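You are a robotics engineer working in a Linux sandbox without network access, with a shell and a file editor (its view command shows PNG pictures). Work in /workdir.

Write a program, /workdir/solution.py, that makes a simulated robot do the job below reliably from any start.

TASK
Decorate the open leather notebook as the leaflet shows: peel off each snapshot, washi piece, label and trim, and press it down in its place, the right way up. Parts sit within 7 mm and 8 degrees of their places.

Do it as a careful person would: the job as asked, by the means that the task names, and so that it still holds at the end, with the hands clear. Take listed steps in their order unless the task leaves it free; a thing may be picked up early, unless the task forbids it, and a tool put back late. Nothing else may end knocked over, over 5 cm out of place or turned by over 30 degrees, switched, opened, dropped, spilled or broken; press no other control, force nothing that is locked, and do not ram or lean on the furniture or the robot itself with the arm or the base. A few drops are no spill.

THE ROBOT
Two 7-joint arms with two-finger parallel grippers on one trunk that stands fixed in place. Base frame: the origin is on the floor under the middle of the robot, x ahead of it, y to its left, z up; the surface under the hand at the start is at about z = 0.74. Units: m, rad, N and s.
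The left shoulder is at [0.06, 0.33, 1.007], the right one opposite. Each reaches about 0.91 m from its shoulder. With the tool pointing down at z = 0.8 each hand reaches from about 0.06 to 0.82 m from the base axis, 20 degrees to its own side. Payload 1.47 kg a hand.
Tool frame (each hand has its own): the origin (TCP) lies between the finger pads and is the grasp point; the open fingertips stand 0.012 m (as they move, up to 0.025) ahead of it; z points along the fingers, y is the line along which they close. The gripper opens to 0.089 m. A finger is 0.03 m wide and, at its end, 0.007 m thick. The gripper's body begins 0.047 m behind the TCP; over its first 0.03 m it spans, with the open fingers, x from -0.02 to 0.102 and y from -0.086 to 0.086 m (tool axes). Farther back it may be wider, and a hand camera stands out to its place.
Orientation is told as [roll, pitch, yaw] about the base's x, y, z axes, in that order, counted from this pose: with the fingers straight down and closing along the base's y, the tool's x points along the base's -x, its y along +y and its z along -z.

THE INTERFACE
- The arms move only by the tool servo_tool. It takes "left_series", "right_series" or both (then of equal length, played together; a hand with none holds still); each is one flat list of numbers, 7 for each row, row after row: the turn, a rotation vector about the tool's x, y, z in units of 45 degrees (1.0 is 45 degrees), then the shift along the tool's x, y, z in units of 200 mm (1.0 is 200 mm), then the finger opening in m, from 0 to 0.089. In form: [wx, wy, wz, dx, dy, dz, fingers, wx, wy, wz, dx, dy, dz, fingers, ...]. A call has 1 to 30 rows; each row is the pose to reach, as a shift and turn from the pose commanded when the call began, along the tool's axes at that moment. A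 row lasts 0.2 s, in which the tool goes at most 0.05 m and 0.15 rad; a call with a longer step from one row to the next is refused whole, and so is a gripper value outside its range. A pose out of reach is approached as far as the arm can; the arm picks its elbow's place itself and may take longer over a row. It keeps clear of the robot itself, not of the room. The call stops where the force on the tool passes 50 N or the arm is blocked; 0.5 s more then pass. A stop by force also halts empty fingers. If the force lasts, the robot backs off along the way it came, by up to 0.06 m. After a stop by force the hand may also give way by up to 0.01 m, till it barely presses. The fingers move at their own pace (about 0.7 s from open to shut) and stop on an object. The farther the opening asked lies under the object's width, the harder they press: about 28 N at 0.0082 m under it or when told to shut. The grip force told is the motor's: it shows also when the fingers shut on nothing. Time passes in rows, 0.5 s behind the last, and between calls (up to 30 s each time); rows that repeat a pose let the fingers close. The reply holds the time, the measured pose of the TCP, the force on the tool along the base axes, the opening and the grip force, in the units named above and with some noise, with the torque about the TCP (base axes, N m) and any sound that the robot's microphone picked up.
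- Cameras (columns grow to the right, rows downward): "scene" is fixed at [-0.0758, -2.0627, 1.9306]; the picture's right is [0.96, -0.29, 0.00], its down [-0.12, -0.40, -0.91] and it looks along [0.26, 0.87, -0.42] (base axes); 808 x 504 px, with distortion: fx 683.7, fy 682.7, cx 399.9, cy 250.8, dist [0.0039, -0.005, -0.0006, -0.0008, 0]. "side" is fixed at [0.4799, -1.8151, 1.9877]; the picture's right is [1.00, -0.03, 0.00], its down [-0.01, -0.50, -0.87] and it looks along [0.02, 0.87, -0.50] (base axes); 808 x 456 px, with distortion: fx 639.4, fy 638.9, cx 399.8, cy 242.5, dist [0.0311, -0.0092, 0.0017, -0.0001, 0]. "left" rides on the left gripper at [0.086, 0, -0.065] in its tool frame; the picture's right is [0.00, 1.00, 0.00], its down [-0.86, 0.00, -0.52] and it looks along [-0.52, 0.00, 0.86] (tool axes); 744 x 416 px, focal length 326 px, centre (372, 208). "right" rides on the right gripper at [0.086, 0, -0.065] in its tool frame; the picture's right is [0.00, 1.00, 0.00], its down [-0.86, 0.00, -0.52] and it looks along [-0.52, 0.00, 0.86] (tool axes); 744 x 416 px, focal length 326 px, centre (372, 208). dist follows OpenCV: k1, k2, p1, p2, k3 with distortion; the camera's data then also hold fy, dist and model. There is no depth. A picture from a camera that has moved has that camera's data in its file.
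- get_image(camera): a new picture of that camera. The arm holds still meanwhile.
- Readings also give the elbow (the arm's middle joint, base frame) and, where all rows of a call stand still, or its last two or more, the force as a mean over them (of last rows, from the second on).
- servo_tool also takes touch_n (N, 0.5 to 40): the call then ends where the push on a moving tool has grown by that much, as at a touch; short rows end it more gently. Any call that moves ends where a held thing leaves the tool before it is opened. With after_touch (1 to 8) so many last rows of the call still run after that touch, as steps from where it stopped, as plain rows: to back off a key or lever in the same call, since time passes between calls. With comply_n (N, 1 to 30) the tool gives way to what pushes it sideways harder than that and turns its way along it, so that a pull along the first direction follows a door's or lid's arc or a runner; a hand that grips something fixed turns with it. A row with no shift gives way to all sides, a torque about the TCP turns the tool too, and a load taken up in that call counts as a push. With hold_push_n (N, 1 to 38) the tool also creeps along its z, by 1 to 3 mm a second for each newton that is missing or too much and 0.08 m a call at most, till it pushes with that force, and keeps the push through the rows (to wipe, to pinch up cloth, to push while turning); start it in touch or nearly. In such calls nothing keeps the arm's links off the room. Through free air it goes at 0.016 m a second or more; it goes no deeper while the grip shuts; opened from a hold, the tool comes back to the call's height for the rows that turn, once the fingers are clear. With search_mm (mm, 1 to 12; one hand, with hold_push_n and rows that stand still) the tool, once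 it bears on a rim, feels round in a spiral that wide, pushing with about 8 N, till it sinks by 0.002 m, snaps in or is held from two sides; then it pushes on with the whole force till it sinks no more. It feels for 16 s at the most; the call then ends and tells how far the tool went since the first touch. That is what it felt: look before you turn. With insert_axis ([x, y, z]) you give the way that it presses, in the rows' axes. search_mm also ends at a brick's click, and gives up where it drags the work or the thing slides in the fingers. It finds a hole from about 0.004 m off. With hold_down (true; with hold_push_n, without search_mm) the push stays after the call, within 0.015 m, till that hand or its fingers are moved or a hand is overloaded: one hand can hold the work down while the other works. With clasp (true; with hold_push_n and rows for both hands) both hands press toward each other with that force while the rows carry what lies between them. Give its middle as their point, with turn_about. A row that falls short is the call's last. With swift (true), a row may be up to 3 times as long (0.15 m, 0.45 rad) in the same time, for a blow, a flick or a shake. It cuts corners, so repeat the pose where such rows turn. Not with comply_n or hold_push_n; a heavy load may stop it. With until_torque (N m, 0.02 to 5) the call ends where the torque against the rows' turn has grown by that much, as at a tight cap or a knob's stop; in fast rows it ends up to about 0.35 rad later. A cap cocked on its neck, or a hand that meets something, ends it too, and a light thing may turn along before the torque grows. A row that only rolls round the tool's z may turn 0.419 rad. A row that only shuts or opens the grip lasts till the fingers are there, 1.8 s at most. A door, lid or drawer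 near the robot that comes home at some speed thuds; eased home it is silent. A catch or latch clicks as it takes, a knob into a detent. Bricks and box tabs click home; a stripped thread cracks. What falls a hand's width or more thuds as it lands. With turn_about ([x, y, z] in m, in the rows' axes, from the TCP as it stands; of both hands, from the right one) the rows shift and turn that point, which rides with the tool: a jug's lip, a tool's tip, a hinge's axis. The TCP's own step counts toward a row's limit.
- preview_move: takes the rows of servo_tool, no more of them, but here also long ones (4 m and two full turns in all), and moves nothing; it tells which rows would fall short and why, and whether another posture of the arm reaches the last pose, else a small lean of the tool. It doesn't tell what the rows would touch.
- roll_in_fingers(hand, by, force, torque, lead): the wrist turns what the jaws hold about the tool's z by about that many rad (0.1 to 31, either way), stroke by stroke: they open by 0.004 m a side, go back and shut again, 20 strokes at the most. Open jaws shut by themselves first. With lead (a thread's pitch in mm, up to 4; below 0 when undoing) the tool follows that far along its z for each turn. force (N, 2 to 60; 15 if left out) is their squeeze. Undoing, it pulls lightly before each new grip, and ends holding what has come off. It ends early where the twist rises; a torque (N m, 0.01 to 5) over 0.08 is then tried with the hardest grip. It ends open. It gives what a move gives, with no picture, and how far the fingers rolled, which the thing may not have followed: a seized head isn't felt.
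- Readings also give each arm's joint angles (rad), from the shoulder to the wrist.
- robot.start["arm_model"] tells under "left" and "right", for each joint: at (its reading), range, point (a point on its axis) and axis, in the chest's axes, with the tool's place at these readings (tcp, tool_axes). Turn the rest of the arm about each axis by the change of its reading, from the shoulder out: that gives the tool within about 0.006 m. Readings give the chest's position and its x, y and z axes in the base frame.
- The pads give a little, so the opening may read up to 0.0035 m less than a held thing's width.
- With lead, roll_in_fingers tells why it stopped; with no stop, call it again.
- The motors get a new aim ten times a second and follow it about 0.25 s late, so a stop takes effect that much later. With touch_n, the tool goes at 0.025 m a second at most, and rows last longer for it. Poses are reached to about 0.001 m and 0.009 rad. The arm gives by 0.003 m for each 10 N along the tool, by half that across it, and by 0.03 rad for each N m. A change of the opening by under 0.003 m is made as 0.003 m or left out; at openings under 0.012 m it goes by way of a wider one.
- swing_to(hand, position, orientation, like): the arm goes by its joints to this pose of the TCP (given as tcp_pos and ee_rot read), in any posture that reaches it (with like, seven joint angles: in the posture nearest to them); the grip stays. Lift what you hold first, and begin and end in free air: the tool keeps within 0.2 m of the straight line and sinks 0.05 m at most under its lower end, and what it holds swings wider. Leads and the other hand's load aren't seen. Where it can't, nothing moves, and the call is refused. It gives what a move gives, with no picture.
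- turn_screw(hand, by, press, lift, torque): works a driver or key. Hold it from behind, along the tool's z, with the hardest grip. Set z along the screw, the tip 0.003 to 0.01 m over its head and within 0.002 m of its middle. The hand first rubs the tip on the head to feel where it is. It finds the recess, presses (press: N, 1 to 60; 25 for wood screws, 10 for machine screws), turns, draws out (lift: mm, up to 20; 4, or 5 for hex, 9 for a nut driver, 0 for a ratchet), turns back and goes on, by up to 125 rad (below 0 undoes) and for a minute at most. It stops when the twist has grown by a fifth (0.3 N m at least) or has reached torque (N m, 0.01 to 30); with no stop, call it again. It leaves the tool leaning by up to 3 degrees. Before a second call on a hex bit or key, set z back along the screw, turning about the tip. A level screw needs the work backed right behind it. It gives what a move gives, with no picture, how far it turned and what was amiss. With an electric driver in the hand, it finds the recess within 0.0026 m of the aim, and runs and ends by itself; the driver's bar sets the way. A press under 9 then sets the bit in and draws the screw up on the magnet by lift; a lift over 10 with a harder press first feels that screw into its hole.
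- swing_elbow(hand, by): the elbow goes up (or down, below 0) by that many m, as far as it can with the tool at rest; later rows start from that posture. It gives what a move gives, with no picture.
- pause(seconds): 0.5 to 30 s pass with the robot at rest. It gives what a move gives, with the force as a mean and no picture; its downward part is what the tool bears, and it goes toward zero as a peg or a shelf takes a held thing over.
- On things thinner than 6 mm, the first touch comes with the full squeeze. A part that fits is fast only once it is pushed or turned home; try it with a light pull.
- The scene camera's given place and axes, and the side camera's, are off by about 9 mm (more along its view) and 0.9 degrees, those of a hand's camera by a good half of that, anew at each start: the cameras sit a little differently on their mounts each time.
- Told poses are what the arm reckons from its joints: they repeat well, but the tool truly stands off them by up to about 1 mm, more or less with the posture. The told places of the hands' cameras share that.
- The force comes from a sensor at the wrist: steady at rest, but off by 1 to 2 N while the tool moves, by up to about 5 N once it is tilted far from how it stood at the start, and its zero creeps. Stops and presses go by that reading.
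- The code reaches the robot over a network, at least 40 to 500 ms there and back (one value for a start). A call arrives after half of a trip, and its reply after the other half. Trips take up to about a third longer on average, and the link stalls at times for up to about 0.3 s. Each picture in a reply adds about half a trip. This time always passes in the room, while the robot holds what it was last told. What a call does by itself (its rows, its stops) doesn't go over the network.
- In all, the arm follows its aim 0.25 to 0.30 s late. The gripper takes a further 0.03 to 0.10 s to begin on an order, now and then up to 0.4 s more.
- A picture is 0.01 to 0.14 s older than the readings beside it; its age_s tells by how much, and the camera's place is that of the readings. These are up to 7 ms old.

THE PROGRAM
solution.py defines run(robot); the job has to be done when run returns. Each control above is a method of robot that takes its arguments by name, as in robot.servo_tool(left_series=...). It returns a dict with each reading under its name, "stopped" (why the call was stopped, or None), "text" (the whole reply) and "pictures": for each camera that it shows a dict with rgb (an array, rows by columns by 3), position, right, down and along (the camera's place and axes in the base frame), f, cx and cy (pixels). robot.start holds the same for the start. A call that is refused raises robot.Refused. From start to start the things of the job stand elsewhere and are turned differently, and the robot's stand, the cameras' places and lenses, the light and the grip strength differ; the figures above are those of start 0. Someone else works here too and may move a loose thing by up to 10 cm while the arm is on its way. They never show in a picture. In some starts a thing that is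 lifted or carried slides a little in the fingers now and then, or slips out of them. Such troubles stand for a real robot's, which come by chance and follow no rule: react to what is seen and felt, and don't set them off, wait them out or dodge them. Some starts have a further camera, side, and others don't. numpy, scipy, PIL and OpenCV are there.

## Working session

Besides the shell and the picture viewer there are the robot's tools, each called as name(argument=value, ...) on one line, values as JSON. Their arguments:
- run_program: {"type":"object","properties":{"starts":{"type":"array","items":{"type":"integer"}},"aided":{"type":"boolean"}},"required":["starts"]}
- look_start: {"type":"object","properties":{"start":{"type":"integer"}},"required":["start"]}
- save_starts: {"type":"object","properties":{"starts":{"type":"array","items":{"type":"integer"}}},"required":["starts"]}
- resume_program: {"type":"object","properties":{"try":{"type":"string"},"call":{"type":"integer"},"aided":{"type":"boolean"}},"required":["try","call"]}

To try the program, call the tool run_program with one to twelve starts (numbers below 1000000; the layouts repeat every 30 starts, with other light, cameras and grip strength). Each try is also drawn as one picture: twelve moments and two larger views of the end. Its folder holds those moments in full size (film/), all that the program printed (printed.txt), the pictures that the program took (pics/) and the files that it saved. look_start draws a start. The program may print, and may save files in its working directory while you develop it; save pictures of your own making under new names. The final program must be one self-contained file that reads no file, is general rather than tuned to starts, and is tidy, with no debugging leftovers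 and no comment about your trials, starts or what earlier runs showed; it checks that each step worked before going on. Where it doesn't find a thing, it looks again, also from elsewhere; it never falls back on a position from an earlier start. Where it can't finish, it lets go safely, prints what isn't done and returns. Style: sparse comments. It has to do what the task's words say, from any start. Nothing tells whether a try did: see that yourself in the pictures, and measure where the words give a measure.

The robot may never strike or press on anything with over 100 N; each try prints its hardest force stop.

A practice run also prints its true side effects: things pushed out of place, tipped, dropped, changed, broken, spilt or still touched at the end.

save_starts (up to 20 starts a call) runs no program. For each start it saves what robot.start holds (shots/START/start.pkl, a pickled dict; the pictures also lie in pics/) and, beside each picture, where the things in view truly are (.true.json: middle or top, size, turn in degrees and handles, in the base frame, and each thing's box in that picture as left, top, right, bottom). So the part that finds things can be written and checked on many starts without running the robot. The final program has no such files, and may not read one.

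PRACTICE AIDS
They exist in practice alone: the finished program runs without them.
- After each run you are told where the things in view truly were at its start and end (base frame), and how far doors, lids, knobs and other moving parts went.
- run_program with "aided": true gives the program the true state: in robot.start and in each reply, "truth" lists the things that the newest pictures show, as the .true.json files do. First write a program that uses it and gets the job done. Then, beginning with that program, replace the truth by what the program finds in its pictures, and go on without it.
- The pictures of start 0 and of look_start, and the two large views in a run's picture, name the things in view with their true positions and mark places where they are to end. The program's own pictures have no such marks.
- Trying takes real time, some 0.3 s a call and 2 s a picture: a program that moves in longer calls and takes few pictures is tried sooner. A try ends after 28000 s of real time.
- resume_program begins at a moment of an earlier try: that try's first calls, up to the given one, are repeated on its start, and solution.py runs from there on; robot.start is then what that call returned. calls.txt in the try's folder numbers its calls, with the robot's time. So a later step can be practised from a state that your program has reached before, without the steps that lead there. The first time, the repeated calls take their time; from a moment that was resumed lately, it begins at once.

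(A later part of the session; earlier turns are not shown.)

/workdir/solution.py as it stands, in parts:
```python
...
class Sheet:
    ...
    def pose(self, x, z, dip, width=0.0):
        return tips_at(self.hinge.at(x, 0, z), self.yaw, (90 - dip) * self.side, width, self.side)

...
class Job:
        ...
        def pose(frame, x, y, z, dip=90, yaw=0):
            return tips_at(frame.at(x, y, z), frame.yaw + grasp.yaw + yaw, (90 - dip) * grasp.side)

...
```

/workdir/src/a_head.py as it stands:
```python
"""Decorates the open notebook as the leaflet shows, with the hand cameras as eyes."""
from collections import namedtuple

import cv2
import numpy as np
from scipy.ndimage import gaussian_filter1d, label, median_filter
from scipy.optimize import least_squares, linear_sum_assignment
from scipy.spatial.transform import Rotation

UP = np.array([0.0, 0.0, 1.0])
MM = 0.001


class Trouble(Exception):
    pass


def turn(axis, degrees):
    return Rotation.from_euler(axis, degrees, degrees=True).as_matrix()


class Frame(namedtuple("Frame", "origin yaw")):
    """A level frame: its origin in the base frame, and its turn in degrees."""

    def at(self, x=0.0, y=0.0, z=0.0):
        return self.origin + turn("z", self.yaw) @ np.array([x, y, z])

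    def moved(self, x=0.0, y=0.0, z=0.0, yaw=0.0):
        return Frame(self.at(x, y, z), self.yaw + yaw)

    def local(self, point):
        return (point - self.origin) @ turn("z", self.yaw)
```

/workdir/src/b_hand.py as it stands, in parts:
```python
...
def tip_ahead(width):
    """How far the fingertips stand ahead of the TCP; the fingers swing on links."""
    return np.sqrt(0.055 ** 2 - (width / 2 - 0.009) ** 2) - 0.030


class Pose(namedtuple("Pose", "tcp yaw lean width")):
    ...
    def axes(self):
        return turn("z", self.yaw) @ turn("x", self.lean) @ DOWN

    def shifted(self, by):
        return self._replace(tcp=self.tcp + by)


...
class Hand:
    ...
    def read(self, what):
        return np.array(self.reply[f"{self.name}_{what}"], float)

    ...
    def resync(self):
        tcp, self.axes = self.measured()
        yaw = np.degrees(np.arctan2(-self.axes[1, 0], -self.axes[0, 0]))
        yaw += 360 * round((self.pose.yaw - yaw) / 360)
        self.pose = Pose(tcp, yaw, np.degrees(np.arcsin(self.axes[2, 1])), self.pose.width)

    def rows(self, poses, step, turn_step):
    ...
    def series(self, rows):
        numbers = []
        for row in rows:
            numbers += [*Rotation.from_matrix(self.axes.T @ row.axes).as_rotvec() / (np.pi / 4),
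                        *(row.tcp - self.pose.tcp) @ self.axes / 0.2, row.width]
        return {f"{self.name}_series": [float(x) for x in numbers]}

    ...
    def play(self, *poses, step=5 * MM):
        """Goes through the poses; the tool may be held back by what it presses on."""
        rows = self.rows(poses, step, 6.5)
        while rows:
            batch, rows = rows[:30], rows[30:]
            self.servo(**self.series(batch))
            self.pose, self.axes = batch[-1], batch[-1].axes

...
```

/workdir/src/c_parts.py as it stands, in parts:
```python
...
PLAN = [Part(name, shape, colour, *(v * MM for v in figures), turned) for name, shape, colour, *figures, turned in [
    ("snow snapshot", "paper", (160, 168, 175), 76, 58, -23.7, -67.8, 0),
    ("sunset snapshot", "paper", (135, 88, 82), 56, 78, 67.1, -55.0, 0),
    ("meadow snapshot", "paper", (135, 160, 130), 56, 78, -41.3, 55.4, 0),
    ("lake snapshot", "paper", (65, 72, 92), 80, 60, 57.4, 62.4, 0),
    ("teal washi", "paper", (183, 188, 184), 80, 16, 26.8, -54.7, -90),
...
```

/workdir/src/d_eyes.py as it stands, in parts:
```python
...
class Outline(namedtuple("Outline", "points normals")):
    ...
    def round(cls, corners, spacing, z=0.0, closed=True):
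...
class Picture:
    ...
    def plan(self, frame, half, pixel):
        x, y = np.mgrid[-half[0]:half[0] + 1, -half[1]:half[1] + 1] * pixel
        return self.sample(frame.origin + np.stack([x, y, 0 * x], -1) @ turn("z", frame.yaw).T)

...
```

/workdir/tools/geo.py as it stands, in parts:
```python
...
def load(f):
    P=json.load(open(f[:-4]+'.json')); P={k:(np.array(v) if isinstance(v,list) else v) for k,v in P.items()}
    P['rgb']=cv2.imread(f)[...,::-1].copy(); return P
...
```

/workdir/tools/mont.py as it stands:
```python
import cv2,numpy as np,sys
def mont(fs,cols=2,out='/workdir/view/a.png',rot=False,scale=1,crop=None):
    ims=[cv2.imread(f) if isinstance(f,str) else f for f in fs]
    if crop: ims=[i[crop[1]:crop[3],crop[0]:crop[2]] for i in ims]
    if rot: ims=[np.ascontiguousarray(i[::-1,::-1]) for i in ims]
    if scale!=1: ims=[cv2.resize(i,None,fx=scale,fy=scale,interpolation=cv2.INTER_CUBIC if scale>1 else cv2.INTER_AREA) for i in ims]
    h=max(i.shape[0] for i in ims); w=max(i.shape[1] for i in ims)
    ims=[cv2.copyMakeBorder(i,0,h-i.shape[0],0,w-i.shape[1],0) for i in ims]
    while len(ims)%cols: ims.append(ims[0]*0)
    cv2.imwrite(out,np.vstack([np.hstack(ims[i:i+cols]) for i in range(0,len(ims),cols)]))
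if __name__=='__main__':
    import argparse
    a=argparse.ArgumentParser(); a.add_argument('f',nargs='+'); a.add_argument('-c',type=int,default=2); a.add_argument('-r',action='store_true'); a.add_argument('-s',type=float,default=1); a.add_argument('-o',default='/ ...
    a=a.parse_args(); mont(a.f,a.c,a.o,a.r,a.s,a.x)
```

```bash
cd /workdir; cat runs/056_start39/printed.txt; tail -60 runs/056_start39/calls.txt | cut -c1-250
```

```text
[86s #1] pink label right (-90, 1, 32, 68)
    [93s #3] pinpoint 0.57 from guess [0. 1. 0.] 0.0 err [0. 1. 0.] 0.0 
    [104s #9] peel w 0.5 -3,-1,0 -3,0,0 -3,-1,0 -3,-1,0 -3,-1,0 -3,-1,0
    [108s #11] book True 63 [591.3 151.7] -0.1 err [1.3 1.7 0. ] -0.1
      stage 112.3 F [-1.2  0.3  1.7] w 0.5 tipz 5.8 [ 3.2 -0.8  0. ] 0.0 0 [0.753, 0.769] [590. 150.]
    [112s #15] book True 27 [590.9 151.7] -0.1 err [0.9 1.7 0. ] -0.1
    flat 0.54 [-1.5 -1.5  0. ] 0.0
      stage 114.8 F [ 0.5 -0.2  0.7] w 0.5 tipz 6.8 [ 7.2 -0.8  0. ] 0.0 0 [0.753, 0.77] [590. 151.]
      stage 117.1 F [-0.7 -4.1  7.8] w 0.5 tipz 0.4 [7.2 0.2 0. ] 0.0 0 [0.753, 0.77] [590. 152.]
      stage 119.2 F [ 0.5 -0.4  5. ] w 22.9 tipz 1.8 [-1.8 -0.8  0. ] 0.0 0 [0.753, 0.753] [591. 152.]
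      stage 120.8 F [-0.3  0.   1. ] w 22.9 tipz 18.0 [-1.8 -0.8  0. ] 0.0 0 [0.753, 0.753] [591. 152.]
    [121s #23] lay w 22.9 -1,-4,8 0,0,5
    [122s #25] book True 72 [591.8 152.8] -0.3 err [0.8 0.8 0. ] -0.3
    [122s #25] pinpoint 0.48 from guess [12.5 -3.   0. ] -0.5 err [13.1 -1.9  0. ] -0.8 TRUE OFF [-1.8 -0.8  0. ] 0.0
[128s #29] yellow label left (270, 1, 32, 68)
    [132s #31] pinpoint 0.55 from guess [-0.5 -0.   0. ] 0.0 err [-0.5 -0.   0. ] 0.0 
    [144s #37] peel w 0.5 
    [147s #39] book True 74 [591.1 152.1] 0.0 err [1.1 0.1 0. ] 0.0
      stage 151.8 F [-0.8 -2.4  5.5] w 0.5 tipz 6.9 [8.2 2.1 0. ] 0.0 6 [0.753, 0.769] [590. 153.]
    [152s #43] book True 55 [590.5 152.2] -0.1 err [ 0.5 -0.8  0. ] -0.1
    flat 0.47 [ 3. -1.  0.] 0.0
      stage 154.1 F [0.4 0.2 3.4] w 0.5 tipz 5.9 [11.7  1.   0. ] 1.0 6 [0.753, 0.77] [590. 156.]
      stage 156.4 F [-2.2  0.2 12.7] w 0.5 tipz 1.0 [11.7  1.   0. ] 1.0 6 [0.753, 0.77] [590. 156.]
      stage 158.3 F [-0.7 -1.9  7.6] w 22.4 tipz 1.4 [3.7 0.9 0. ] 1.0 6 [0.753, 0.757] [590. 156.]
      stage 159.9 F [-0.3  0.2 -0.1] w 22.1 tipz 17.4 [3.7 0.9 0. ] 1.0 0 [0.753, 0.754] [590. 156.]
    [160s #51] lay w 22.1 -1,-2,6 0,0,3 -2,0,13 -1,-2,8
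    [162s #53] book True 74 [590.5 156.4] -0.5 err [0.5 0.4 0. ] 0.5
    [162s #53] pinpoint 0.54 from guess [3.5 0.5 0. ] 0.5 err [ 0.2 -0.5  0. ] -0.0 TRUE OFF [3.7 0.9 0. ] 1.0
[162s #54] lake snapshot left (270, 1, 50, 68)
    [166s #56] pinpoint 0.59 from guess [-1.5  0.5  0. ] 0.5 err [-1.5  0.5  0. ] 0.5 
    [178s #62] peel w 0.5 
    [180s #64] book True 92 [589.8 155.1] -0.5 err [-0.2 -1.   0. ] 0.5
      stage 184.9 F [1.2 0.2 4.1] w 0.5 tipz 16.0 [12.6 -1.4  0. ] 0.0 0 [0.753, 0.778] [588. 156.]
    [185s #68] book False 7 [589.8 155.1] -0.5 err [ 1.8 -0.9  0. ] -0.5
    flat 0.64 [0.5 0.5 0. ] 0.0
      stage 187.2 F [1.1 0.1 4.6] w 0.5 tipz 16.9 [15.5 -0.1  0. ] 0.0 0 [0.753, 0.78] [588. 156.]
      stage 189.9 F [ 1.7 -0.7 15.7] w 0.5 tipz 4.9 [14.5 -0.1  0. ] 0.0 0 [0.753, 0.78] [588. 156.]
      stage 191.8 F [1.  0.  8.4] w 32.800000000000004 tipz -0.2 [8.5 0.8 0. ] 1.0 0 [0.753, 0.753] [586. 156.]
      stage 193.3 F [ 0.2 -0.4  0.5] w 32.0 tipz 16.1 [8.5 0.8 0. ] 1.0 0 [0.753, 0.753] [586. 156.]
      stage 194.6 F [ 0.  -0.4  0.1] w 32.0 tipz 16.2 [8.5 0.8 0. ] 1.0 0 [0.753, 0.753] [586. 156.]
      stage 195.6 F [-0.1 -0.3  0. ] w 32.0 tipz 16.2 [8.5 0.8 0. ] 1.0 0 [0.753, 0.753] [586. 156.]
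lake snapshot: the left hand does not reach its aim
      stage 196.9 F [ 0.1 -0.4  0.1] w 61.9 tipz 20.2 [8.5 0.8 0. ] 1.0 0 [0.753, 0.753] [586. 156.]
Drawing back: the left hand does not reach its aim
lake snapshot: the left hand does not reach its aim
lake snapshot: the left hand does not reach its aim
Parking: the left hand does not reach its aim
Parking: the left hand does not reach its aim
Not done: pink label, lake snapshot
END 230.5 111 1.46235881
110 161.7 s servo_tool
111 161.8 s get_image
112 162.1 s preview_move
113 165.6 s servo_tool
114 165.8 s get_image
115 167.9 s servo_tool
116 169.2 s servo_tool
117 173.1 s servo_tool
118 174.1 s servo_tool
119 176.7 s servo_tool
120 177.8 s servo_tool
121 179.9 s servo_tool
122 180.0 s get_image
123 181.6 s servo_tool
124 184.9 s servo_tool
125 185.0 s get_image
126 185.2 s get_image
127 187.2 s servo_tool
128 187.3 s get_image
129 189.9 s servo_tool
130 190.0 s get_image
131 191.8 s servo_tool
132 191.9 s get_image
133 193.3 s servo_tool
134 193.4 s get_image
135 194.6 s servo_tool
136 194.7 s get_image
137 195.6 s servo_tool
138 195.8 s get_image
139 196.9 s servo_tool
140 197.1 s get_image
141 198.8 s servo_tool
142 200.0 s servo_tool
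143 201.1 s servo_tool
144 202.0 s servo_tool
145 202.8 s servo_tool
146 204.1 s servo_tool
147 204.9 s servo_tool
148 206.0 s servo_tool
149 207.2 s servo_tool
150 208.1 s servo_tool
151 209.0 s servo_tool
152 214.1 s servo_tool
153 215.0 s servo_tool
154 215.8 s servo_tool
155 216.7 s servo_tool
156 217.7 s servo_tool
157 218.6 s servo_tool
158 219.4 s servo_tool
159 220.5 s servo_tool
160 221.4 s servo_tool
161 222.9 s servo_tool
162 224.0 s servo_tool
163 224.8 s servo_tool
164 225.7 s servo_tool
165 226.6 s servo_tool
166 227.5 s servo_tool
167 228.4 s servo_tool
168 229.2 s servo_tool
169 230.5 s servo_tool
```

View /workdir/runs/056_start39/film.png

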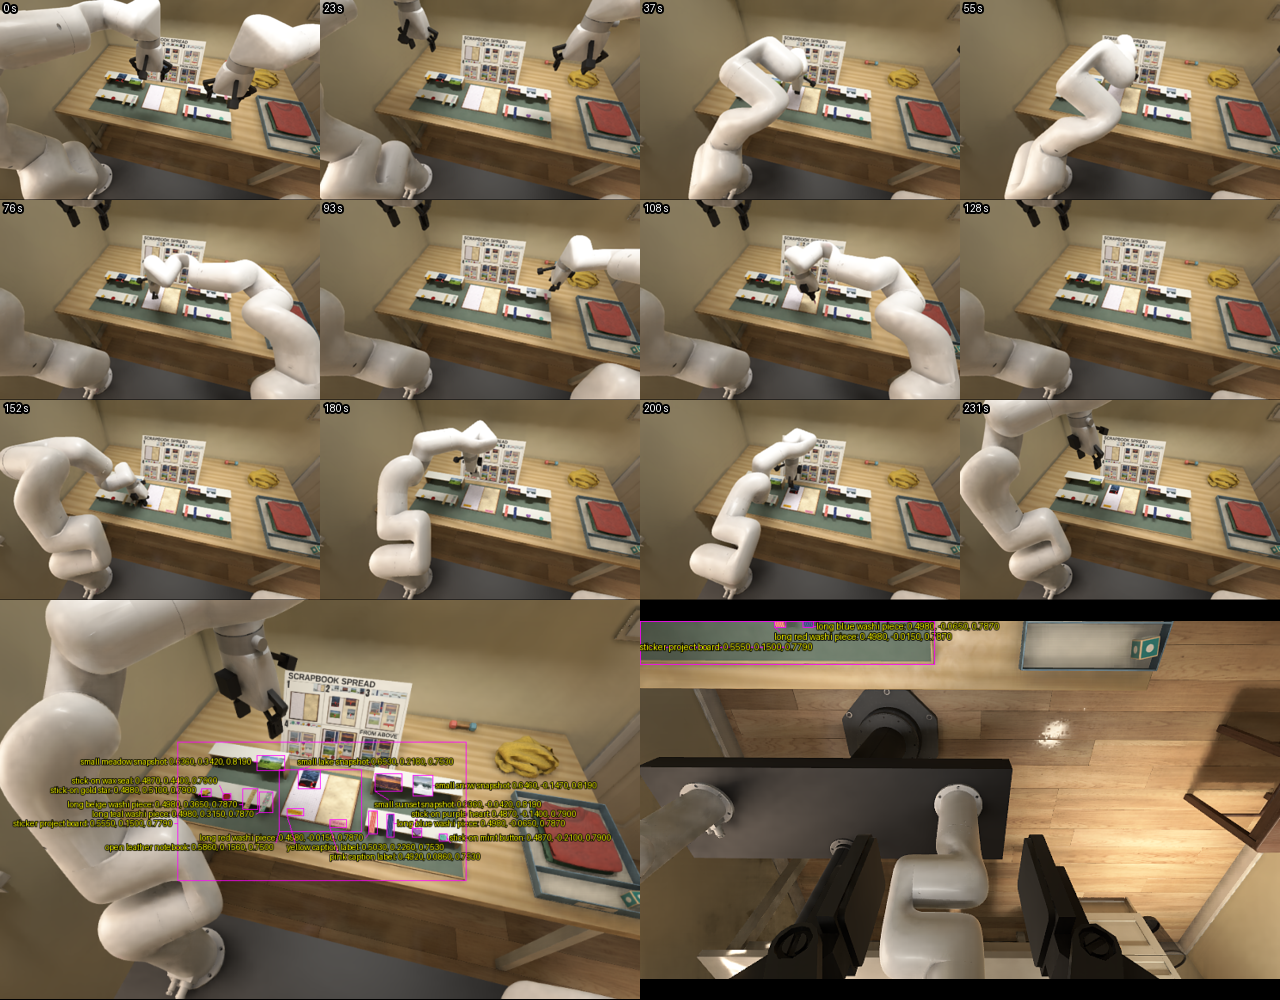

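```bash
cd /workdir; ls runs/056_start39 runs/056_start39/pics; ls exp tools; tail -3 runs/056_start39/pics/$(ls runs/056_start39/pics | grep json | tail -1)
```

```text
runs/056_start39:
calls.txt
film
film.png
pics
printed.txt
shot001.pkl
shot002.pkl
shot003.pkl
shot004.pkl
shot005.pkl
shot006.pkl
shot007.pkl
shot008.pkl
solution.py

runs/056_start39/pics:
070_right.json
070_right.png
076_right.json
076_right.png
086_right.json
086_right.png
089_right.json
089_right.png
090_right.json
090_right.png
093_right.json
093_right.png
095_right.json
095_right.png
097_right.json
097_right.png
099_right.json
099_right.png
102_right.json
102_right.png
109_left.json
109_left.png
119_left.json
119_left.png
123_left.json
123_left.png
124_left.json
124_left.png
126_left.json
126_left.png
128_left.json
128_left.png
130_left.json
130_left.png
133_left.json
133_left.png
135_left.json
135_left.png
138_left.json
138_left.png
148_left.json
148_left.png
151_left.json
151_left.png
152_left.json
152_left.png
154_left.json
154_left.png
157_left.json
157_left.png
159_left.json
159_left.png
161_left.json
161_left.png
163_left.json
163_left.png
165_left.json
165_left.png
167_left.json
167_left.png
exp:
c1.py
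dbg.py
e1.py
e10.py
e11.py
e12.py
e13.py
e14.py
e15.py
e16.py
e17.py
e18.py
e19.py
e2.py
e20.py
e21.py
e3.py
e4.py
e5.py
e6.py
e7.py
e8.py
e9.py
feas.py
j1.py
j2.py
j3.py
j4.py
k1.py
k10.py
k11.py
k12.py
k13.py
k14.py
k15.py
k16.py
k2.py
k3.py
k4.py
k5.py
k6.py
k7.py
k8.py
k9.py
p1.py
p2.py
r39.py

tools:
base.py
geo.py
kin.py
last.sh
mk.sh
mont.py
more.py
more2.py
mounts.pkl
mounts2.pkl
mounts3.pkl
off.py
r52.pkl
r53.pkl
tips.py
truth.py
{"position": [0.6188, 0.3042, 0.8593], "right": [0.9997, -0.0105, -0.0201], "down": [0.0014, -0.8553, 0.5181], "along": [-0.0226, -0.5179, -0.8551], "f": 326.1, "cx": 372.0, "cy": 208.0, "age_s": 0.036}
```

```bash
cd /workdir; python3 - <<'E'
import json,glob,numpy as np
from scipy.spatial.transform import Rotation as R
CA=np.array([[0,1,0],[-0.857,0,-0.515],[-0.515,0,0.857]]).T
for f in sorted(glob.glob('runs/056_start39/pics/*left.json')):
    d=json.load(open(f)); A=np.array([d['right'],d['down'],d['along']]).T@CA.T
    tcp=np.array(d['position'])-A@[.086,0,-.065]
    print(f[-13:],tcp.round(4),R.from_matrix(A@np.diag([-1,1,-1])).as_euler('ZYX',degrees=True).round(1))
E
cat tools/kin.py | head -60; grep -n "range" -r tools/*.py | head -5; python3 -c "
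import pickle;s=pickle.load(open('shots/0/start.pkl','rb'));print([j['range'] for j in s['arm_model']['left']['joints']] if 'joints' in s['arm_model']['left'] else s['arm_model']['left'])"
```

```text
109_left.json [0.6327 0.5318 0.9318] [-90.1   0.   10.2]
119_left.json [0.5063 0.2258 0.8953] [179.9  -0.2  21.7]
123_left.json [0.5055 0.2436 0.7834] [-179.9    0.    22.2]
124_left.json [0.5056 0.2435 0.7833] [-179.9    0.    22.2]
126_left.json [0.5054 0.2318 0.7841] [-1.799e+02  1.000e-01 -7.100e+00]
128_left.json [0.5068 0.2323 0.7795] [-179.9    0.3   -7.3]
130_left.json [0.5066 0.2406 0.7801] [179.9   0.3  -6.8]
133_left.json [0.5047 0.2426 0.7969] [180.  -0.  -7.]
135_left.json [0.5054 0.2287 0.8652] [-179.8   -0.3    9.8]
138_left.json [0.644  0.4488 0.9293] [-90.2  -0.4  10. ]
148_left.json [0.6552 0.2176 0.9242] [-90.2   0.2  22.3]
151_left.json [0.6202 0.2185 0.7929] [-90.5  -0.4  22.3]
152_left.json [0.6203 0.2185 0.7929] [-90.5  -0.4  22.2]
154_left.json [0.6331 0.2177 0.795 ] [-90.8  -0.3   2.5]
157_left.json [0.6338 0.2175 0.7823] [-90.8  -0.8   2.6]
159_left.json [0.6182 0.2175 0.7782] [-90.6  -0.3   2.5]
161_left.json [0.6143 0.2183 0.7945] [-90.7  -0.3   2.3]
163_left.json [0.6166 0.218  0.7945] [-90.6  -0.2  -1.2]
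165_left.json [0.6166 0.2179 0.7946] [-90.6  -0.2  -1.1]
167_left.json [0.6166 0.218  0.7946] [-90.6  -0.2  -1.2]
import numpy as np,pickle
def skew(a): return np.array([[0,-a[2],a[1]],[a[2],0,-a[0]],[-a[1],a[0],0]])
from scipy.spatial.transform import Rotation as Rot
class Arm:
    def __init__(s,start,h):
        m=start['arm_model'][h]; s.at=np.array(m['at']); s.lo,s.hi=np.array(m['range']).T
        s.pt=np.array(m['point'])+start['chest position']; s.ax=np.array(m['axis']); s.ax/=np.linalg.norm(s.ax,axis=1)[:,None]
        s.tcp=np.array(m['tcp'])+start['chest position']; s.R=np.array(m['tool_axes']).T
        s.K=[skew(a) for a in s.ax]; s.K2=[k@k for k in s.K]
    def fk(s,q):
        R=np.eye(3); t=np.zeros(3); P=[];A=[]
        for i in range(7):
            P.append(R@s.pt[i]+t); A.append(R@s.ax[i]); d=q[i]-s.at[i]
            Ri=np.eye(3)+np.sin(d)*s.K[i]+(1-np.cos(d))*s.K2[i]
            t=t+R@(s.pt[i]-Ri@s.pt[i]); R=R@Ri
        return R@s.tcp+t,R@s.R,np.array(P),np.array(A)
    def ik(s,p,R,q,margin=0.05,it=60):
        q=np.array(q,float)
        for k in range(it):
            pc,Rc,P,A=s.fk(q)
            e=np.r_[p-pc,0.3*Rot.from_matrix(R@Rc.T).as_rotvec()]
            if np.linalg.norm(e)<2e-4: return q,0.
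            J=np.vstack([np.cross(A,pc-P).T,0.3*A.T])
            free=np.ones(7,bool)
            for _ in range(3):
                Jf=J*free
                dq=Jf.T@np.linalg.solve(Jf@Jf.T+1e-4*np.eye(6),e)
                bad=((q<=s.lo+margin+1e-6)&(dq<0))|((q>=s.hi-margin-1e-6)&(dq>0))
                if not bad.any(): break
                free&=~bad
            dq*=min(1,0.4/np.abs(dq).max())
            q=np.clip(q+dq,s.lo+margin,s.hi-margin)
        return q,np.linalg.norm(e)
tools/base.py:18:            for k in range(1,n+1): out.append((p+(p1-p)*k/n,R@Rot.from_rotvec(rv*k/n).as_matrix(),g1))
tools/base.py:29:        for i in range(0,n,30):
tools/geo.py:18:    xs=np.arange(x1,x0,-s); ys=np.arange(y1,y0,-s)
tools/kin.py:6:        m=start['arm_model'][h]; s.at=np.array(m['at']); s.lo,s.hi=np.array(m['range']).T
tools/kin.py:12:        for i in range(7):
{'at': [0.7011, -0.15813, -0.21607, 2.11185, -0.03648, 1.18438, -2.64016], 'range': [[-3.05433, 3.05433], [-2.02458, 2.05949], [-3.05433, 3.05433], [-0.05236, 3.15905], [-3.05433, 3.05433], [-1.65806, 3.10669], [-3.05433, 3.05433]], 'point': [[0.06, 0.33, 0.0], [0.06, 0.33, 0.0], [0.0248, 0.3597, 0.2893], [0.0707, 0.3357, 0.2974], [0.3759, 0.1717, 0.2401], [0.3759, 0.1717, 0.2401], [0.4425, 0.1351, 0.1431]], 'axis': [[0.0, 0.0, -1.0], [0.645, 0.7642, 0.0], [0.1203, -0.1015, -0.9875], [0.4682, 0.883, -0.0337], [-0.8123, 0.4452, 0.3768], [0.4806, 0.8769, 0.0001], [-0.0002, 0.0, 1.0]], 'slides': [False, False, False, False, False, False, False], 'tcp': [0.4426, 0.1351, -0.0067], 'tool_axes': [[-1.0, 0.0, -0.0002], [0.0, 1.0, 0.0], [0.0002, 0.0, -1.0]]}
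```

```bash
cd /workdir; cat src/a_head.py src/b_hand.py > solution.py; cat >> solution.py <<'E'
def run(robot):
    robot.start=robot.servo_tool(left_series=[0,0,0,0,0,0,.032])
    h=Hand(robot,'left'); h.pose=h.pose._replace(yaw=270.); h.resync()
    print(h.pose,h.read('joint angles'),h.read('elbow'))
    for lean in (-7,-15):
        print(robot.preview_move(**h.series(h.rows([h.pose._replace(lean=lean)],1,80)))['text'][:600])
    h.play(h.pose.shifted(.03*UP)); print(h.reply['text'][:700])
    h.resync()
    h.play(h.pose.shifted(.1*UP),step=.03); h.resync(); print(h.pose,h.read('joint angles'),h.read('elbow'))
    for w in (4,5,6,7,9,11):
        r=robot.servo_tool(left_series=[0,0,0,0,0,0,0]); t=r['time_s']; w0=r['left_grip_width']
        r=robot.servo_tool(left_series=[0,0,0,0,0,0,w/1000]); print(w,w0,r['left_grip_width'],r['left_gripper_force'],round(r['time_s']-t,2))
E
```

```text
(no output)
```

resume_program(try="056_start39", call=132)

```text
start 39: the program ran to its end; ended at 212 s after 17 calls; force stops 0; side effects: none; picture: runs/057_start39/film.png
truly, at the start (base frame, m): small lake snapshot middle [0.648, 0.447, 0.819], turned -90.0 degrees; small meadow snapshot middle [0.636, 0.342, 0.819], turned -90.0 degrees; small sunset snapshot middle [0.636, -0.042, 0.819], turned -90.0 degrees; small snow snapshot middle [0.646, -0.147, 0.819], turned -90.0 degrees; long beige washi piece middle [0.498, 0.365, 0.787], turned 0.0 degrees; long teal washi piece middle [0.498, 0.315, 0.787], turned 0.0 degrees; long red washi piece middle [0.498, -0.015, 0.787], turned 0.0 degrees; long blue washi piece middle [0.498, -0.065, 0.787], turned 0.0 degrees; yellow caption label middle [0.635, 0.532, 0.819], turned 0.0 degrees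; pink caption label middle [0.635, -0.232, 0.819], turned 0.0 degrees; stick-on wax seal middle [0.487, 0.44, 0.79], turned -90.0 degrees; stick-on gold star middle [0.488, 0.51, 0.79], turned -90.0 degrees; stick-on purple heart middle [0.487, -0.14, 0.79], turned -90.0 degrees; stick-on mint button middle [0.487, -0.21, 0.79], turned -90.0 degrees; sticker project board middle [0.555, 0.15, 0.779], turned -90.0 degrees; open leather notebook middle [0.59, 0.15, 0.75], turned -90.0 degrees
truly, at the end (base frame, m): small lake snapshot middle [0.653, 0.218, 0.753], turned -90.0 degrees; small meadow snapshot middle [0.636, 0.342, 0.819], turned -90.0 degrees; small sunset snapshot middle [0.636, -0.042, 0.819], turned -90.0 degrees; small snow snapshot middle [0.646, -0.147, 0.819], turned -90.0 degrees; long beige washi piece middle [0.498, 0.365, 0.787], turned 0.0 degrees; long teal washi piece middle [0.498, 0.315, 0.787], turned 0.0 degrees; long red washi piece middle [0.498, -0.015, 0.787], turned 0.0 degrees; long blue washi piece middle [0.498, -0.065, 0.787], turned 0.0 degrees; yellow caption label middle [0.503, 0.226, 0.753], turned -90.0 degrees; pink caption label middle [0.492, 0.086, 0.753], turned -91.0 degrees; stick-on purple heart middle [0.487, -0.14, 0.79], turned -90.0 degrees; stick-on mint button middle [0.487, -0.21, 0.79], turned -90.0 degrees; open leather notebook middle [0.586, 0.156, 0.75], turned -91.0 degrees; sticker project board middle [0.555, 0.15, 0.779], turned -90.0 degrees; scrapbook spread leaflet middle [0.845, 0.146, 0.873], turned -89.0 degrees
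Pose(tcp=array([0.6185, 0.217 , 0.7769]), yaw=np.float64(269.41537258981685), lean=np.float64(2.5210029466931427), width=array(0.0328)) [-0.094  1.26   0.915  0.878  2.225 -1.278 -0.988] [0.3509 0.3159 1.0662]
left hand would fall short: row 1 (row 1: the arm is stretched; short by 0.0 m and 0.105 rad; another posture of the arm reaches the last pose)
left hand would fall short: row 1 (row 1: the arm is stretched; short by 0.0 m and 0.244 rad; another posture of the arm reaches the last pose)
time_s: 195.2
left_tcp_pos: [0.618, 0.2168, 0.8031]
left_ee_rot: [0.039, -0.004, -1.583]
left_force: [0.2, -0.4, 0.3]
left_ft_torque: [0.07, 0.04, 0.0]
left_grip_width: 0.032
left_gripper_force: 0.0
left_joint angles: [-0.089, 1.236, 0.934, 0.846, 2.236, -1.332, -1.005]
left_elbow: [0.35, 0.313, 1.0741]
right_tcp_pos: [0.3702, -0.3298, 1.3]
right_ee_rot: [0.0, 0.0, -3.136]
right_force: [0.3, 0.4, 0.2]
right_ft_torque: [-0.06, 0.06, -0.01]
right_grip_width: 0.0601
right_gripper_force: 0.1
right_joint angles: [-0.01, -0.243, 0.007, 1.272, 0.002, 2.112, -0.005]
right_elbow: [0.0409, -0.3291, 1.304]
left joints allow a turn about the tool's z of: [2.094, -4.363]
chest position: [-0.0, -0.0001, 1
Pose(tcp=array([0.6158, 0.2171, 0.9038]), yaw=np.float64(269.3007810307907), lean=np.float64(2.2918208617868387), width=array(0.0328)) [ 0.007  1.234  1.15   0.529  2.073 -1.627 -1.096] [0.343  0.2801 1.0829]
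4 0.0 0.0039 0.1 1.2
5 0.0 0.0039 0.1 1.2
6 0.0 0.006 0.0 1.4
7 0.0 0.0081 0.0 1.3
9 0.0 0.0099 0.1 1.2
11 0.0 0.0109 0.1 1.2
```

```bash
cd /workdir; sed -n 55,100p runs/056_start39/calls.txt | tr '\n' ';'; echo; grep -v "^    \[.*book" runs/055_start39/printed.txt | cut -c1-220 | head -120
```

```text
55 81.4 s preview_move;56 85.1 s servo_tool;57 85.3 s get_image;58 86.2 s servo_tool;59 86.4 s preview_move;60 93.0 s servo_tool;61 93.2 s get_image;62 95.8 s servo_tool;63 97.1 s servo_tool;64 100.2 s servo_tool;65 101.2 s servo_tool;66 103.0 s servo_tool;67 104.1 s servo_tool;68 107.9 s servo_tool;69 108.1 s get_image;70 109.7 s servo_tool;71 112.3 s servo_tool;72 112.5 s get_image;73 112.7 s get_image;74 114.8 s servo_tool;75 115.0 s get_image;76 117.1 s servo_tool;77 117.3 s get_image;78 119.2 s servo_tool;79 119.3 s get_image;80 120.8 s servo_tool;81 121.0 s get_image;82 122.3 s servo_tool;83 122.4 s get_image;84 123.6 s servo_tool;85 126.9 s servo_tool;86 127.9 s swing_to;87 128.1 s preview_move;88 132.5 s servo_tool;89 132.7 s get_image;90 135.8 s servo_tool;91 136.9 s servo_tool;92 139.8 s servo_tool;93 140.9 s servo_tool;94 142.5 s servo_tool;95 143.6 s servo_tool;96 147.3 s servo_tool;97 147.6 s get_image;98 149.1 s servo_tool;99 151.8 s servo_tool;100 151.9 s get_image;
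[2s #4] spot_book False 0.41 [ -90. -150.    2.] 0.0
[9s #8] spot_book False 0.34 [ -90. -150.    2.] 0.0
[17s #12] spot_book True 0.46 [-3.  0.  2.] 0.0
[44s #23] spot_book True 0.44 [0. 0. 0.] 0.0
[62s #38] calibrated left [ 3.4 -1.2  0.3  1.  -6.9 -3.9] 556 [589.9 150.2 753. ] [-0.1  0.2  0. ] 0.2
[85s #57] calibrated right [ 4.4  3.4 -6.1 -4.9 -2.5 -1.7] 360 [589.5 150.6 753. ] [-0.5  0.6  0. ] 0.0
  shelved 14 of 14 missing [] max err 2.7384975579551902
[85s #59] snow snapshot right (-270, -1, 50, 68)
    [89s #61] pinpoint 0.56 from guess [0. 1. 0.] -0.5 err [-0.4  1.4  0. ] -0.5 
    [101s #67] peel w 0.5 
    flat 0.48 [ 1.5 -1.5  0. ] 0.0
    [115s #75] lay w 30.700000000000003 0,-1,14 1,0,8
    [147s #85] press w 0.0 -4,-2,9 -5,-4,13 -6,-6,16 -7,-6,19 -8,-6,18 -9,-6,18 -7,-6,20 -8,-7,21
    [149s #87] pinpoint 0.43 from guess [ 1.  -0.5  0. ] -0.5 err [-0.2  0.9  0. ] -0.5 TRUE OFF [ 0.7 -0.2  0. ] 0.0
[156s #93] sunset snapshot left (270, 1, 32, 68)
    [160s #95] pinpoint 0.71 from guess [-0. -1.  0.] 0.5 err [-0.4  0.2  0. ] 0.5 
    wiggle 3 [ 1.6 -0.2  0. ]
    [175s #102] peel w 0.5 1,-1,-7
    flat 0.7 [ 1.  -1.5  0. ] 0.0
    [189s #110] lay w 24.400000000000002 1,0,5 0,0,8 1,0,7
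    [218s #118] press w 0.0 -9,2,19 -9,3,19 -8,3,19 -9,4,19 -10,4,22 -10,3,19
    [220s #120] pinpoint 0.73 from guess [ 0.5 -1.5  0. ] 0.5 err [-0.  -0.4  0. ] 0.8 TRUE OFF [ 0.9 -1.   0. ] 0.0
[220s #121] meadow snapshot left (270, 1, 32, 68)
    [223s #123] pinpoint 0.56 from guess [-0.  -0.5  0. ] 0.5 err [-0.6 -0.3  0. ] 0.5 
    wiggle 3 [ 1.7 -0.2  0.6]
    [236s #130] peel w 0.5 4,1,2 2,0,-6
    flat 0.61 [1.5 2.  0. ] 0.0
    flat 0.6 [1.5 1.5 0. ] 0.0
    [254s #140] lay w 24.7 1,0,6 0,0,9 -1,2,8 1,0,8
    [280s #148] press w 0.0 -12,1,28 -10,1,23 -8,1,18 -9,0,20 -10,-2,22 -8,1,19
    [281s #150] pinpoint 0.68 from guess [1. 1. 0.] 0.5 err [-0.7  0.7  0. ] 1.0 TRUE OFF [ 1.3 -0.4  0. ] 0.0
[281s #151] lake snapshot left (270, 1, 50, 68)
    [284s #153] pinpoint 0.59 from guess [ 0.5 -0.5  0. ] 0.5 err [-0.1  0.4  0. ] 0.5 
    [296s #159] peel w 0.5 
    flat 0.65 [7. 1. 0.] 0.0
    flat 0.65 [7. 1. 0.] 0.0
    flat 0.62 [-1.5  2.   0. ] 0.0
    [314s #171] lay w 33.300000000000004 1,0,5 -1,0,14 2,0,8 -2,0,7 1,-1,5
    [340s #179] press w 0.0 -8,0,17 -9,0,17 -8,0,18 -10,0,20 -10,-1,22 -8,0,19
    [342s #181] pinpoint 0.73 from guess [-2.  1.  0.] 0.5 err [-0.7  0.4  0. ] 0.4 TRUE OFF [-0.3 -0.4  0. ] 0.0
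[342s #182] teal washi left (270, 1, 50, 68)
    [344s #184] pinpoint 0.45 from guess [2.5 0.  0. ] 0.5 err [-0.1  0.1  0. ] 0.5 
    [356s #190] peel w 0.5 
    flat 0.42 [-0.5  4.   0. ] 0.0
    flat 0.39 [-1.5 -0.5  0. ] 0.0
    [374s #200] lay w 32.800000000000004 0,-2,4 0,-2,11 0,2,6 -2,-2,8
    [388s #205] press w 0.0 -5,4,17 -6,5,19 -6,5,19
    [389s #207] pinpoint 0.5 from guess [1. 5. 0.] 0.5 err [0.5 4.3 0. ] 0.0 TRUE OFF [0.3 0.2 0. ] 1.0
[389s #208] beige washi left (270, 1, 50, 68)
    [393s #210] pinpoint 0.49 from guess [2.  0.5 0. ] 0.5 err [-0.6  0.1  0. ] 0.5 
    [405s #216] peel w 0.5 
    flat 0.44 [ 0.5 -1.   0. ] 0.0
    [421s #224] lay w 32.5 1,-2,3 0,-1,10 -1,-1,8
    [435s #229] press w 0.0 -7,5,22 -6,5,20 -8,4,22
    [436s #231] pinpoint 0.53 from guess [0. 0. 0.] -0.5 err [-0.4 -0.7  0. ] -0.1 TRUE OFF [0.3 0.6 0. ] 0.0
[443s #237] blue washi left (270, 1, 50, 68)
    [449s #239] pinpoint 0.65 from guess [ 1.5 -1.   0. ] 0.5 err [-0.9 -0.2  0. ] 0.5 
    [461s #245] peel w 0.5 3,-1,3
    flat 0.67 [2.5 1.  0. ] 0.0
    flat 0.68 [-3.  1.  0.] 0.0
    flat 0.67 [4. 1. 0.] 0.0
    [482s #258] lay w 32.5 1,0,5 0,0,12 -2,1,6 0,0,3 -2,0,4 0,0,6
    [496s #263] press w 0.0 -10,1,18 -9,0,17 -9,2,20
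    [497s #265] pinpoint 0.73 from guess [4.  1.5 0. ] 0.5 err [-0.8 -0.1  0. ] -0.0 TRUE OFF [4.9 1.1 0. ] 1.0
[504s #269] red washi right (-90, 1, 50, 68)
    [508s #271] pinpoint 0.61 from guess [ 2.5 -0.5  0. ] 0.5 err [0.1 0.6 0. ] 0.5 
    [520s #277] peel w 0.5 
    flat 0.46 [-3.  1.  0.] 0.0
    flat 0.44 [-3.  1.  0.] 0.0
    flat 0.44 [-2.5  1.   0. ] 0.0
    [542s #290] lay w 32.800000000000004 0,-1,8 -1,1,5 -1,-1,4 0,0,4 -2,-1,8
    [556s #295] press w 0.0 -6,-7,20 -7,-6,20 -6,-7,19
    [557s #297] pinpoint 0.57 from guess [-3.5  2.   0. ] -0.5 err [-0.3 -0.2  0. ] 0.3 TRUE OFF [-4.   2.5  0. ] -1.0
[557s #298] pink label right (-90, 1, 32, 68)
    [561s #300] pinpoint 0.58 from guess [3.  0.5 0. ] 0.0 err [0.7 0.4 0. ] 0.0 
    [572s #306] peel w 0.5 -3,0,0 -3,0,0 -3,-1,0 -3,-1,1 -3,0,0 -3,-1,0
    flat 0.27 [-2.5 -1.5  0. ] 0.0
    flat 0.34 [0. 5. 0.] 0.0
    flat 0.3 [-0.5  2.5  0. ] 0.0
    [592s #319] lay w 22.9 2,0,4 -1,-1,4 -1,-1,4 -1,-1,4 -2,-3,10
    [606s #324] press w 0.0 -7,-8,21 -7,-8,21 -7,-8,19
    [607s #326] pinpoint 0.4 from guess [16.1  1.   0. ] -2.0 err [ 7.2 -0.4  0. ] -3.0 TRUE OFF [8.2 2.2 0. ] 1.0
[612s #330] yellow label left (270, 1, 32, 68)
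    [617s #332] pinpoint 0.54 from guess [ 3.  -0.5  0. ] 0.0 err [-0.6  0.2  0. ] 0.0 
    [628s #338] peel w 0.5 
    flat 0.44 [ 1. -3.  0.] 0.0
    flat 0.45 [-0.5  2.   0. ] 0.0
    [646s #348] lay w 22.4 -2,-3,6 0,0,5 -2,-1,4 -2,-2,7
    [659s #353] press w 0.0 -12,3,29 -7,3,20 -7,1,19
    [660s #355] pinpoint 0.56 from guess [5. 2. 0.] 0.0 err [ 0.4 -1.   0. ] -0.4 TRUE OFF [5.6 2.9 0. ] 1.0
[660s #356] wax seal left (180, 0, 90, 90)
    [663s #358] pinpoint 0.69 from guess [1.5 0.5 0. ] 0.0 err [0.4 0.8 0. ] 0.0 
    [679s #371] pinpoint 0.7 from guess [-0.5 -0.   0. ] 0.0 err [0.7 0.5 0. ] -0.4 TRUE OFF [-1.  -1.2  0. ] 1.0
    [679s #371] move_trim w 60.1 
    [683s #374] press w 0.0 -8,3,19
    [684s #376] pinpoint 0.72 from guess [-0.5 -0.   0. ] 0.0 err [0.9 0.3 0. ] -0.4 TRUE OFF [-1.  -1.2  0. ] 1.0
[684s #377] gold star left (180, 0, 90, 90)
    [688s #379] pinpoint 0.57 from guess [1.5 0.  0. ] 0.5 err [-0.2  0.9  0. ] 0.5 
    [704s #392] pinpoint 0.49 from guess [0.5 0.5 0. ] -0.0 err [-0.8  0.1  0. ] 0.7 TRUE OFF [ 1.7 -0.1  0. ] 0.0
    [704s #392] move_trim w 59.5 
    [709s #395] press w 0.0 -5,1,15
    [710s #397] pinpoint 0.5 from guess [0.5 0.  0. ] -0.5 err [-0.6 -0.2  0. ] 0.2 TRUE OFF [ 1.7 -0.1  0. ] 0.0
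[715s #401] purple heart right (-180, 0, 90, 90)
    [719s #403] pinpoint 0.52 from guess [1.5 1.5 0. ] -2.0 err [0.6 0.9 0. ] -2.0 
    [736s #416] pinpoint 0.52 from guess [0.5 1.  0. ] -0.5 err [0.5 0.4 0. ] -3.0 TRUE OFF [0.7 0.4 0. ] 3.0
    [736s #416] move_trim w 59.5 
    [744s #420] press w 0.0 -5,-4,13 -3,-3,15
    [746s #422] pinpoint 0.52 from guess [1. 1. 0.] -2.0 err [1.2 0.6 0. ] -4.6 TRUE OFF [0.7 0.4 0. ] 3.0
[746s #423] mint button right (-180, 0, 90, 90)
    [749s #425] pinpoint 0.51 from guess [3. 2. 0.] 0.0 err [0.7 0.8 0. ] 0.0 
    [764s #438] pinpoint 0.5 from guess [-1.5  0.5  0. ] 0.0 err [0.1 0.3 0. ] 0.4 TRUE OFF [ 0.  -0.3  0. ] 0.0
    [764s #438] move_trim w 59.5 
    [769s #441] press w 0.0 -6,-9,21
    [770s #443] pinpoint 0.49 from guess [-2.   0.5  0. ] 0.0 err [-0.1  0.8  0. ] 0.4 TRUE OFF [-1.  -0.3  0. ] 0.0
Not done: pink label
END 776.4 446 18.46062615
```

```bash
cd /workdir; cat src/a_head.py src/b_hand.py > solution.py; cat >> solution.py <<'E'
def run(robot):
    np.set_printoptions(precision=1,suppress=True)
    robot.start=robot.servo_tool(right_series=[0,0,0,0,0,0,0])
    h=Hand(robot,'right'); h.pose=h.pose._replace(yaw=-180.,width=0.); h.resync()
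    def show(tag):
        r=robot.get_image(camera='right'); T={t['name']:t for t in r['truth']}
        p=T['pink caption label']; b=T['open leather notebook']
        print(tag,h.reply['time_s'],'F',h.read('force'),'w',h.read('grip_width')*1e3,'g',h.read('gripper_force'),'tipz',round((h.read('tcp_pos')[2]-tip_ahead(h.read('grip_width'))*-h.axes[2,2]-.753)*1e3,1),p['centre'],p['foot_top_z'],b['centre'])
    show('start')
    h.play(h.pose._replace(width=.004)); show('slot')
    h.play(h.pose,h.pose); show('wait')
    for k in range(5):
        h.play(h.pose.shifted(-.002*UP)); show('down')
E
```

```text
(no output)
```

resume_program(try="056_start39", call=74, aided=true)

```text
start 39: the program ran to its end; ended at 124 s after 16 calls; force stops 0; side effects: spread book is still touched; spread love is still touched; picture: runs/058_start39/film.png
truly, at the start (base frame, m): small lake snapshot middle [0.648, 0.447, 0.819], turned -90.0 degrees; small meadow snapshot middle [0.636, 0.342, 0.819], turned -90.0 degrees; small sunset snapshot middle [0.636, -0.042, 0.819], turned -90.0 degrees; small snow snapshot middle [0.646, -0.147, 0.819], turned -90.0 degrees; long beige washi piece middle [0.498, 0.365, 0.787], turned 0.0 degrees; long teal washi piece middle [0.498, 0.315, 0.787], turned 0.0 degrees; long red washi piece middle [0.498, -0.015, 0.787], turned 0.0 degrees; long blue washi piece middle [0.498, -0.065, 0.787], turned 0.0 degrees; yellow caption label middle [0.635, 0.532, 0.819], turned 0.0 degrees; pink caption label middle [0.635, -0.232, 0.819], turned 0.0 degrees; stick-on wax seal middle [0.487, 0.44, 0.79], turned -90.0 degrees; stick-on gold star middle [0.488, 0.51, 0.79], turned -90.0 degrees; stick-on purple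 heart middle [0.487, -0.14, 0.79], turned -90.0 degrees; stick-on mint button middle [0.487, -0.21, 0.79], turned -90.0 degrees; sticker project board middle [0.555, 0.15, 0.779], turned -90.0 degrees; open leather notebook middle [0.59, 0.15, 0.75], turned -90.0 degrees
truly, at the end (base frame, m): small lake snapshot middle [0.648, 0.447, 0.819], turned -90.0 degrees; small meadow snapshot middle [0.636, 0.342, 0.819], turned -90.0 degrees; small sunset snapshot middle [0.636, -0.042, 0.819], turned -90.0 degrees; small snow snapshot middle [0.646, -0.147, 0.819], turned -90.0 degrees; long beige washi piece middle [0.498, 0.365, 0.787], turned 0.0 degrees; long teal washi piece middle [0.498, 0.315, 0.787], turned 0.0 degrees; long red washi piece middle [0.498, -0.015, 0.787], turned 0.0 degrees; long blue washi piece middle [0.498, -0.065, 0.787], turned 0.0 degrees; yellow caption label middle [0.635, 0.532, 0.819], turned 0.0 degrees; pink caption label middle [0.496, 0.071, 0.761], turned -90.0 degrees; stick-on wax seal middle [0.487, 0.44, 0.79], turned -90.0 degrees; stick-on gold star middle [0.488, 0.51, 0.79], turned -90.0 degrees; stick-on purple heart middle [0.487, -0.14, 0.79], turned -90.0 degrees; stick-on mint button middle [0.487, -0.21, 0.79], turned -90.0 degrees; sticker project board middle [0.555, 0.15, 0.779], turned -90.0 degrees; open leather notebook middle [0.59, 0.151, 0.75], turned -90.0 degrees
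start 115.7 F [ 0.  -0.1  0.5] w 0.5 g 23.0 tipz 6.7 [0.496, 0.071, 0.761] [0.753, 0.77] [0.59, 0.151, 0.75]
slot 117.3 F [-0.2 -0.5  2.4] w 0.5 g 12.3 tipz 6.6 [0.496, 0.071, 0.761] [0.753, 0.77] [0.59, 0.151, 0.75]
wait 118.6 F [-0.1 -0.3  2.4] w 0.5 g 12.1 tipz 6.4 [0.496, 0.071, 0.761] [0.753, 0.77] [0.59, 0.151, 0.75]
down 119.7 F [-0.5 -0.7  3.6] w 0.5 g 12.7 tipz 5.7 [0.496, 0.071, 0.761] [0.753, 0.77] [0.59, 0.151, 0.75]
down 120.8 F [-0.2 -0.6  3.9] w 0.5 g 12.2 tipz 3.7 [0.496, 0.071, 0.761] [0.753, 0.77] [0.59, 0.151, 0.75]
down 121.9 F [-0.2 -0.9  4.3] w 0.5 g 11.5 tipz 1.6 [0.496, 0.071, 0.761] [0.753, 0.77] [0.59, 0.151, 0.75]
down 123.0 F [-0.9 -1.3  6.1] w 0.5 g 12.3 tipz 0.7 [0.496, 0.071, 0.761] [0.753, 0.77] [0.59, 0.151, 0.75]
down 124.1 F [-2.  -2.6  8.6] w 0.5 g 12.3 tipz 0.5 [0.496, 0.071, 0.761] [0.753, 0.77] [0.59, 0.151, 0.75]
```

```bash
cd /workdir; cat tools/off.py; python3 - <<'E'
import pickle,glob
for f in sorted(glob.glob('runs/05[56]_start39/shot*.pkl')):
    d=pickle.load(open(f,'rb')); print(f[5:8],f[-7:-4],d['kind'],d['part'].split()[0],round(d['guess'][0][2],3),end='; ')
E
```

```text
import json,glob,sys,re,types
exec(''.join(open(f'/workdir/src/{n}.py').read() for n in('a_head','b_hand','c_parts','d_eyes','e_sheet','f_job')))
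np.set_printoptions(precision=2,suppress=True,linewidth=200)
def data(f):
    P=json.load(open(f[:-4]+'.json')); P['rgb']=cv2.imread(f)[...,::-1].copy(); return P
def fake(): return types.SimpleNamespace(mount=np.zeros(6))
def draw(pic,items,raw=None):
    im=np.nan_to_num(pic.rgb,nan=0).astype(np.uint8)[...,::-1].copy() if raw is None else raw[...,::-1].copy()
    for pts,c in items:
        for u,v in pts:
            if abs(u)<2000 and abs(v)<2000: cv2.circle(im,(int((u-.5)*16),int((v-.5)*16)),12,c,-1,cv2.LINE_AA,4)
    return im
sys.path.insert(0,'/workdir/tools')
from mont import mont
056 001 pin pink 0.819; 056 002 flat pink 0.753; 056 003 pin pink 0.753; 056 004 pin yellow 0.819; 056 005 flat yellow 0.753; 056 006 pin yellow 0.753; 056 007 pin lake 0.819; 056 008 flat lake 0.753; 
```

```bash
cd /workdir; cat > tools/shots.py <<'E'
exec(open('/workdir/tools/off.py').read())
import pickle
def load(f):
    d=pickle.load(open(f,'rb')); p=Picture.__new__(Picture)
    p.hand=types.SimpleNamespace(mount=d['mount']); p.f=d['f']; p.centre=d['centre']; p.told=d['told']
    p.rgb=d['rgb'].astype(np.float32); p.rgb[d['nan']]=np.nan
    part=[q for q in PLAN if q.name==d['part']][0]
    t=[v for k,v in d['truth'].items() if part.name.split()[0] in k][0]
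    true=Frame(np.array([*t['centre'][:2],d['guess'][0][2]]),t['yaw']+(0 if 'washi' in part.name or 'label' in part.name else 90))
    return p,part,Frame(*d['guess']),true,d
def planview(p,frame,half=(130,90),px=.0005):
    im=np.nan_to_num(p.plan(frame,half,px)).astype(np.uint8)[::-1,::-1,::-1].copy(); return im
E
python3 - <<'E'
exec(open('/workdir/tools/shots.py').read())
ims=[]
for k in (2,3,5,6,8):
    p,part,g,t,d=load(f'runs/056_start39/shot{k:03d}.pkl'); ims.append(planview(p,g))
cv2.imwrite('view/a.png',cv2.resize(np.hstack(ims),None,fx=1.6,fy=1.6))
E
```

```text
(no output)
```

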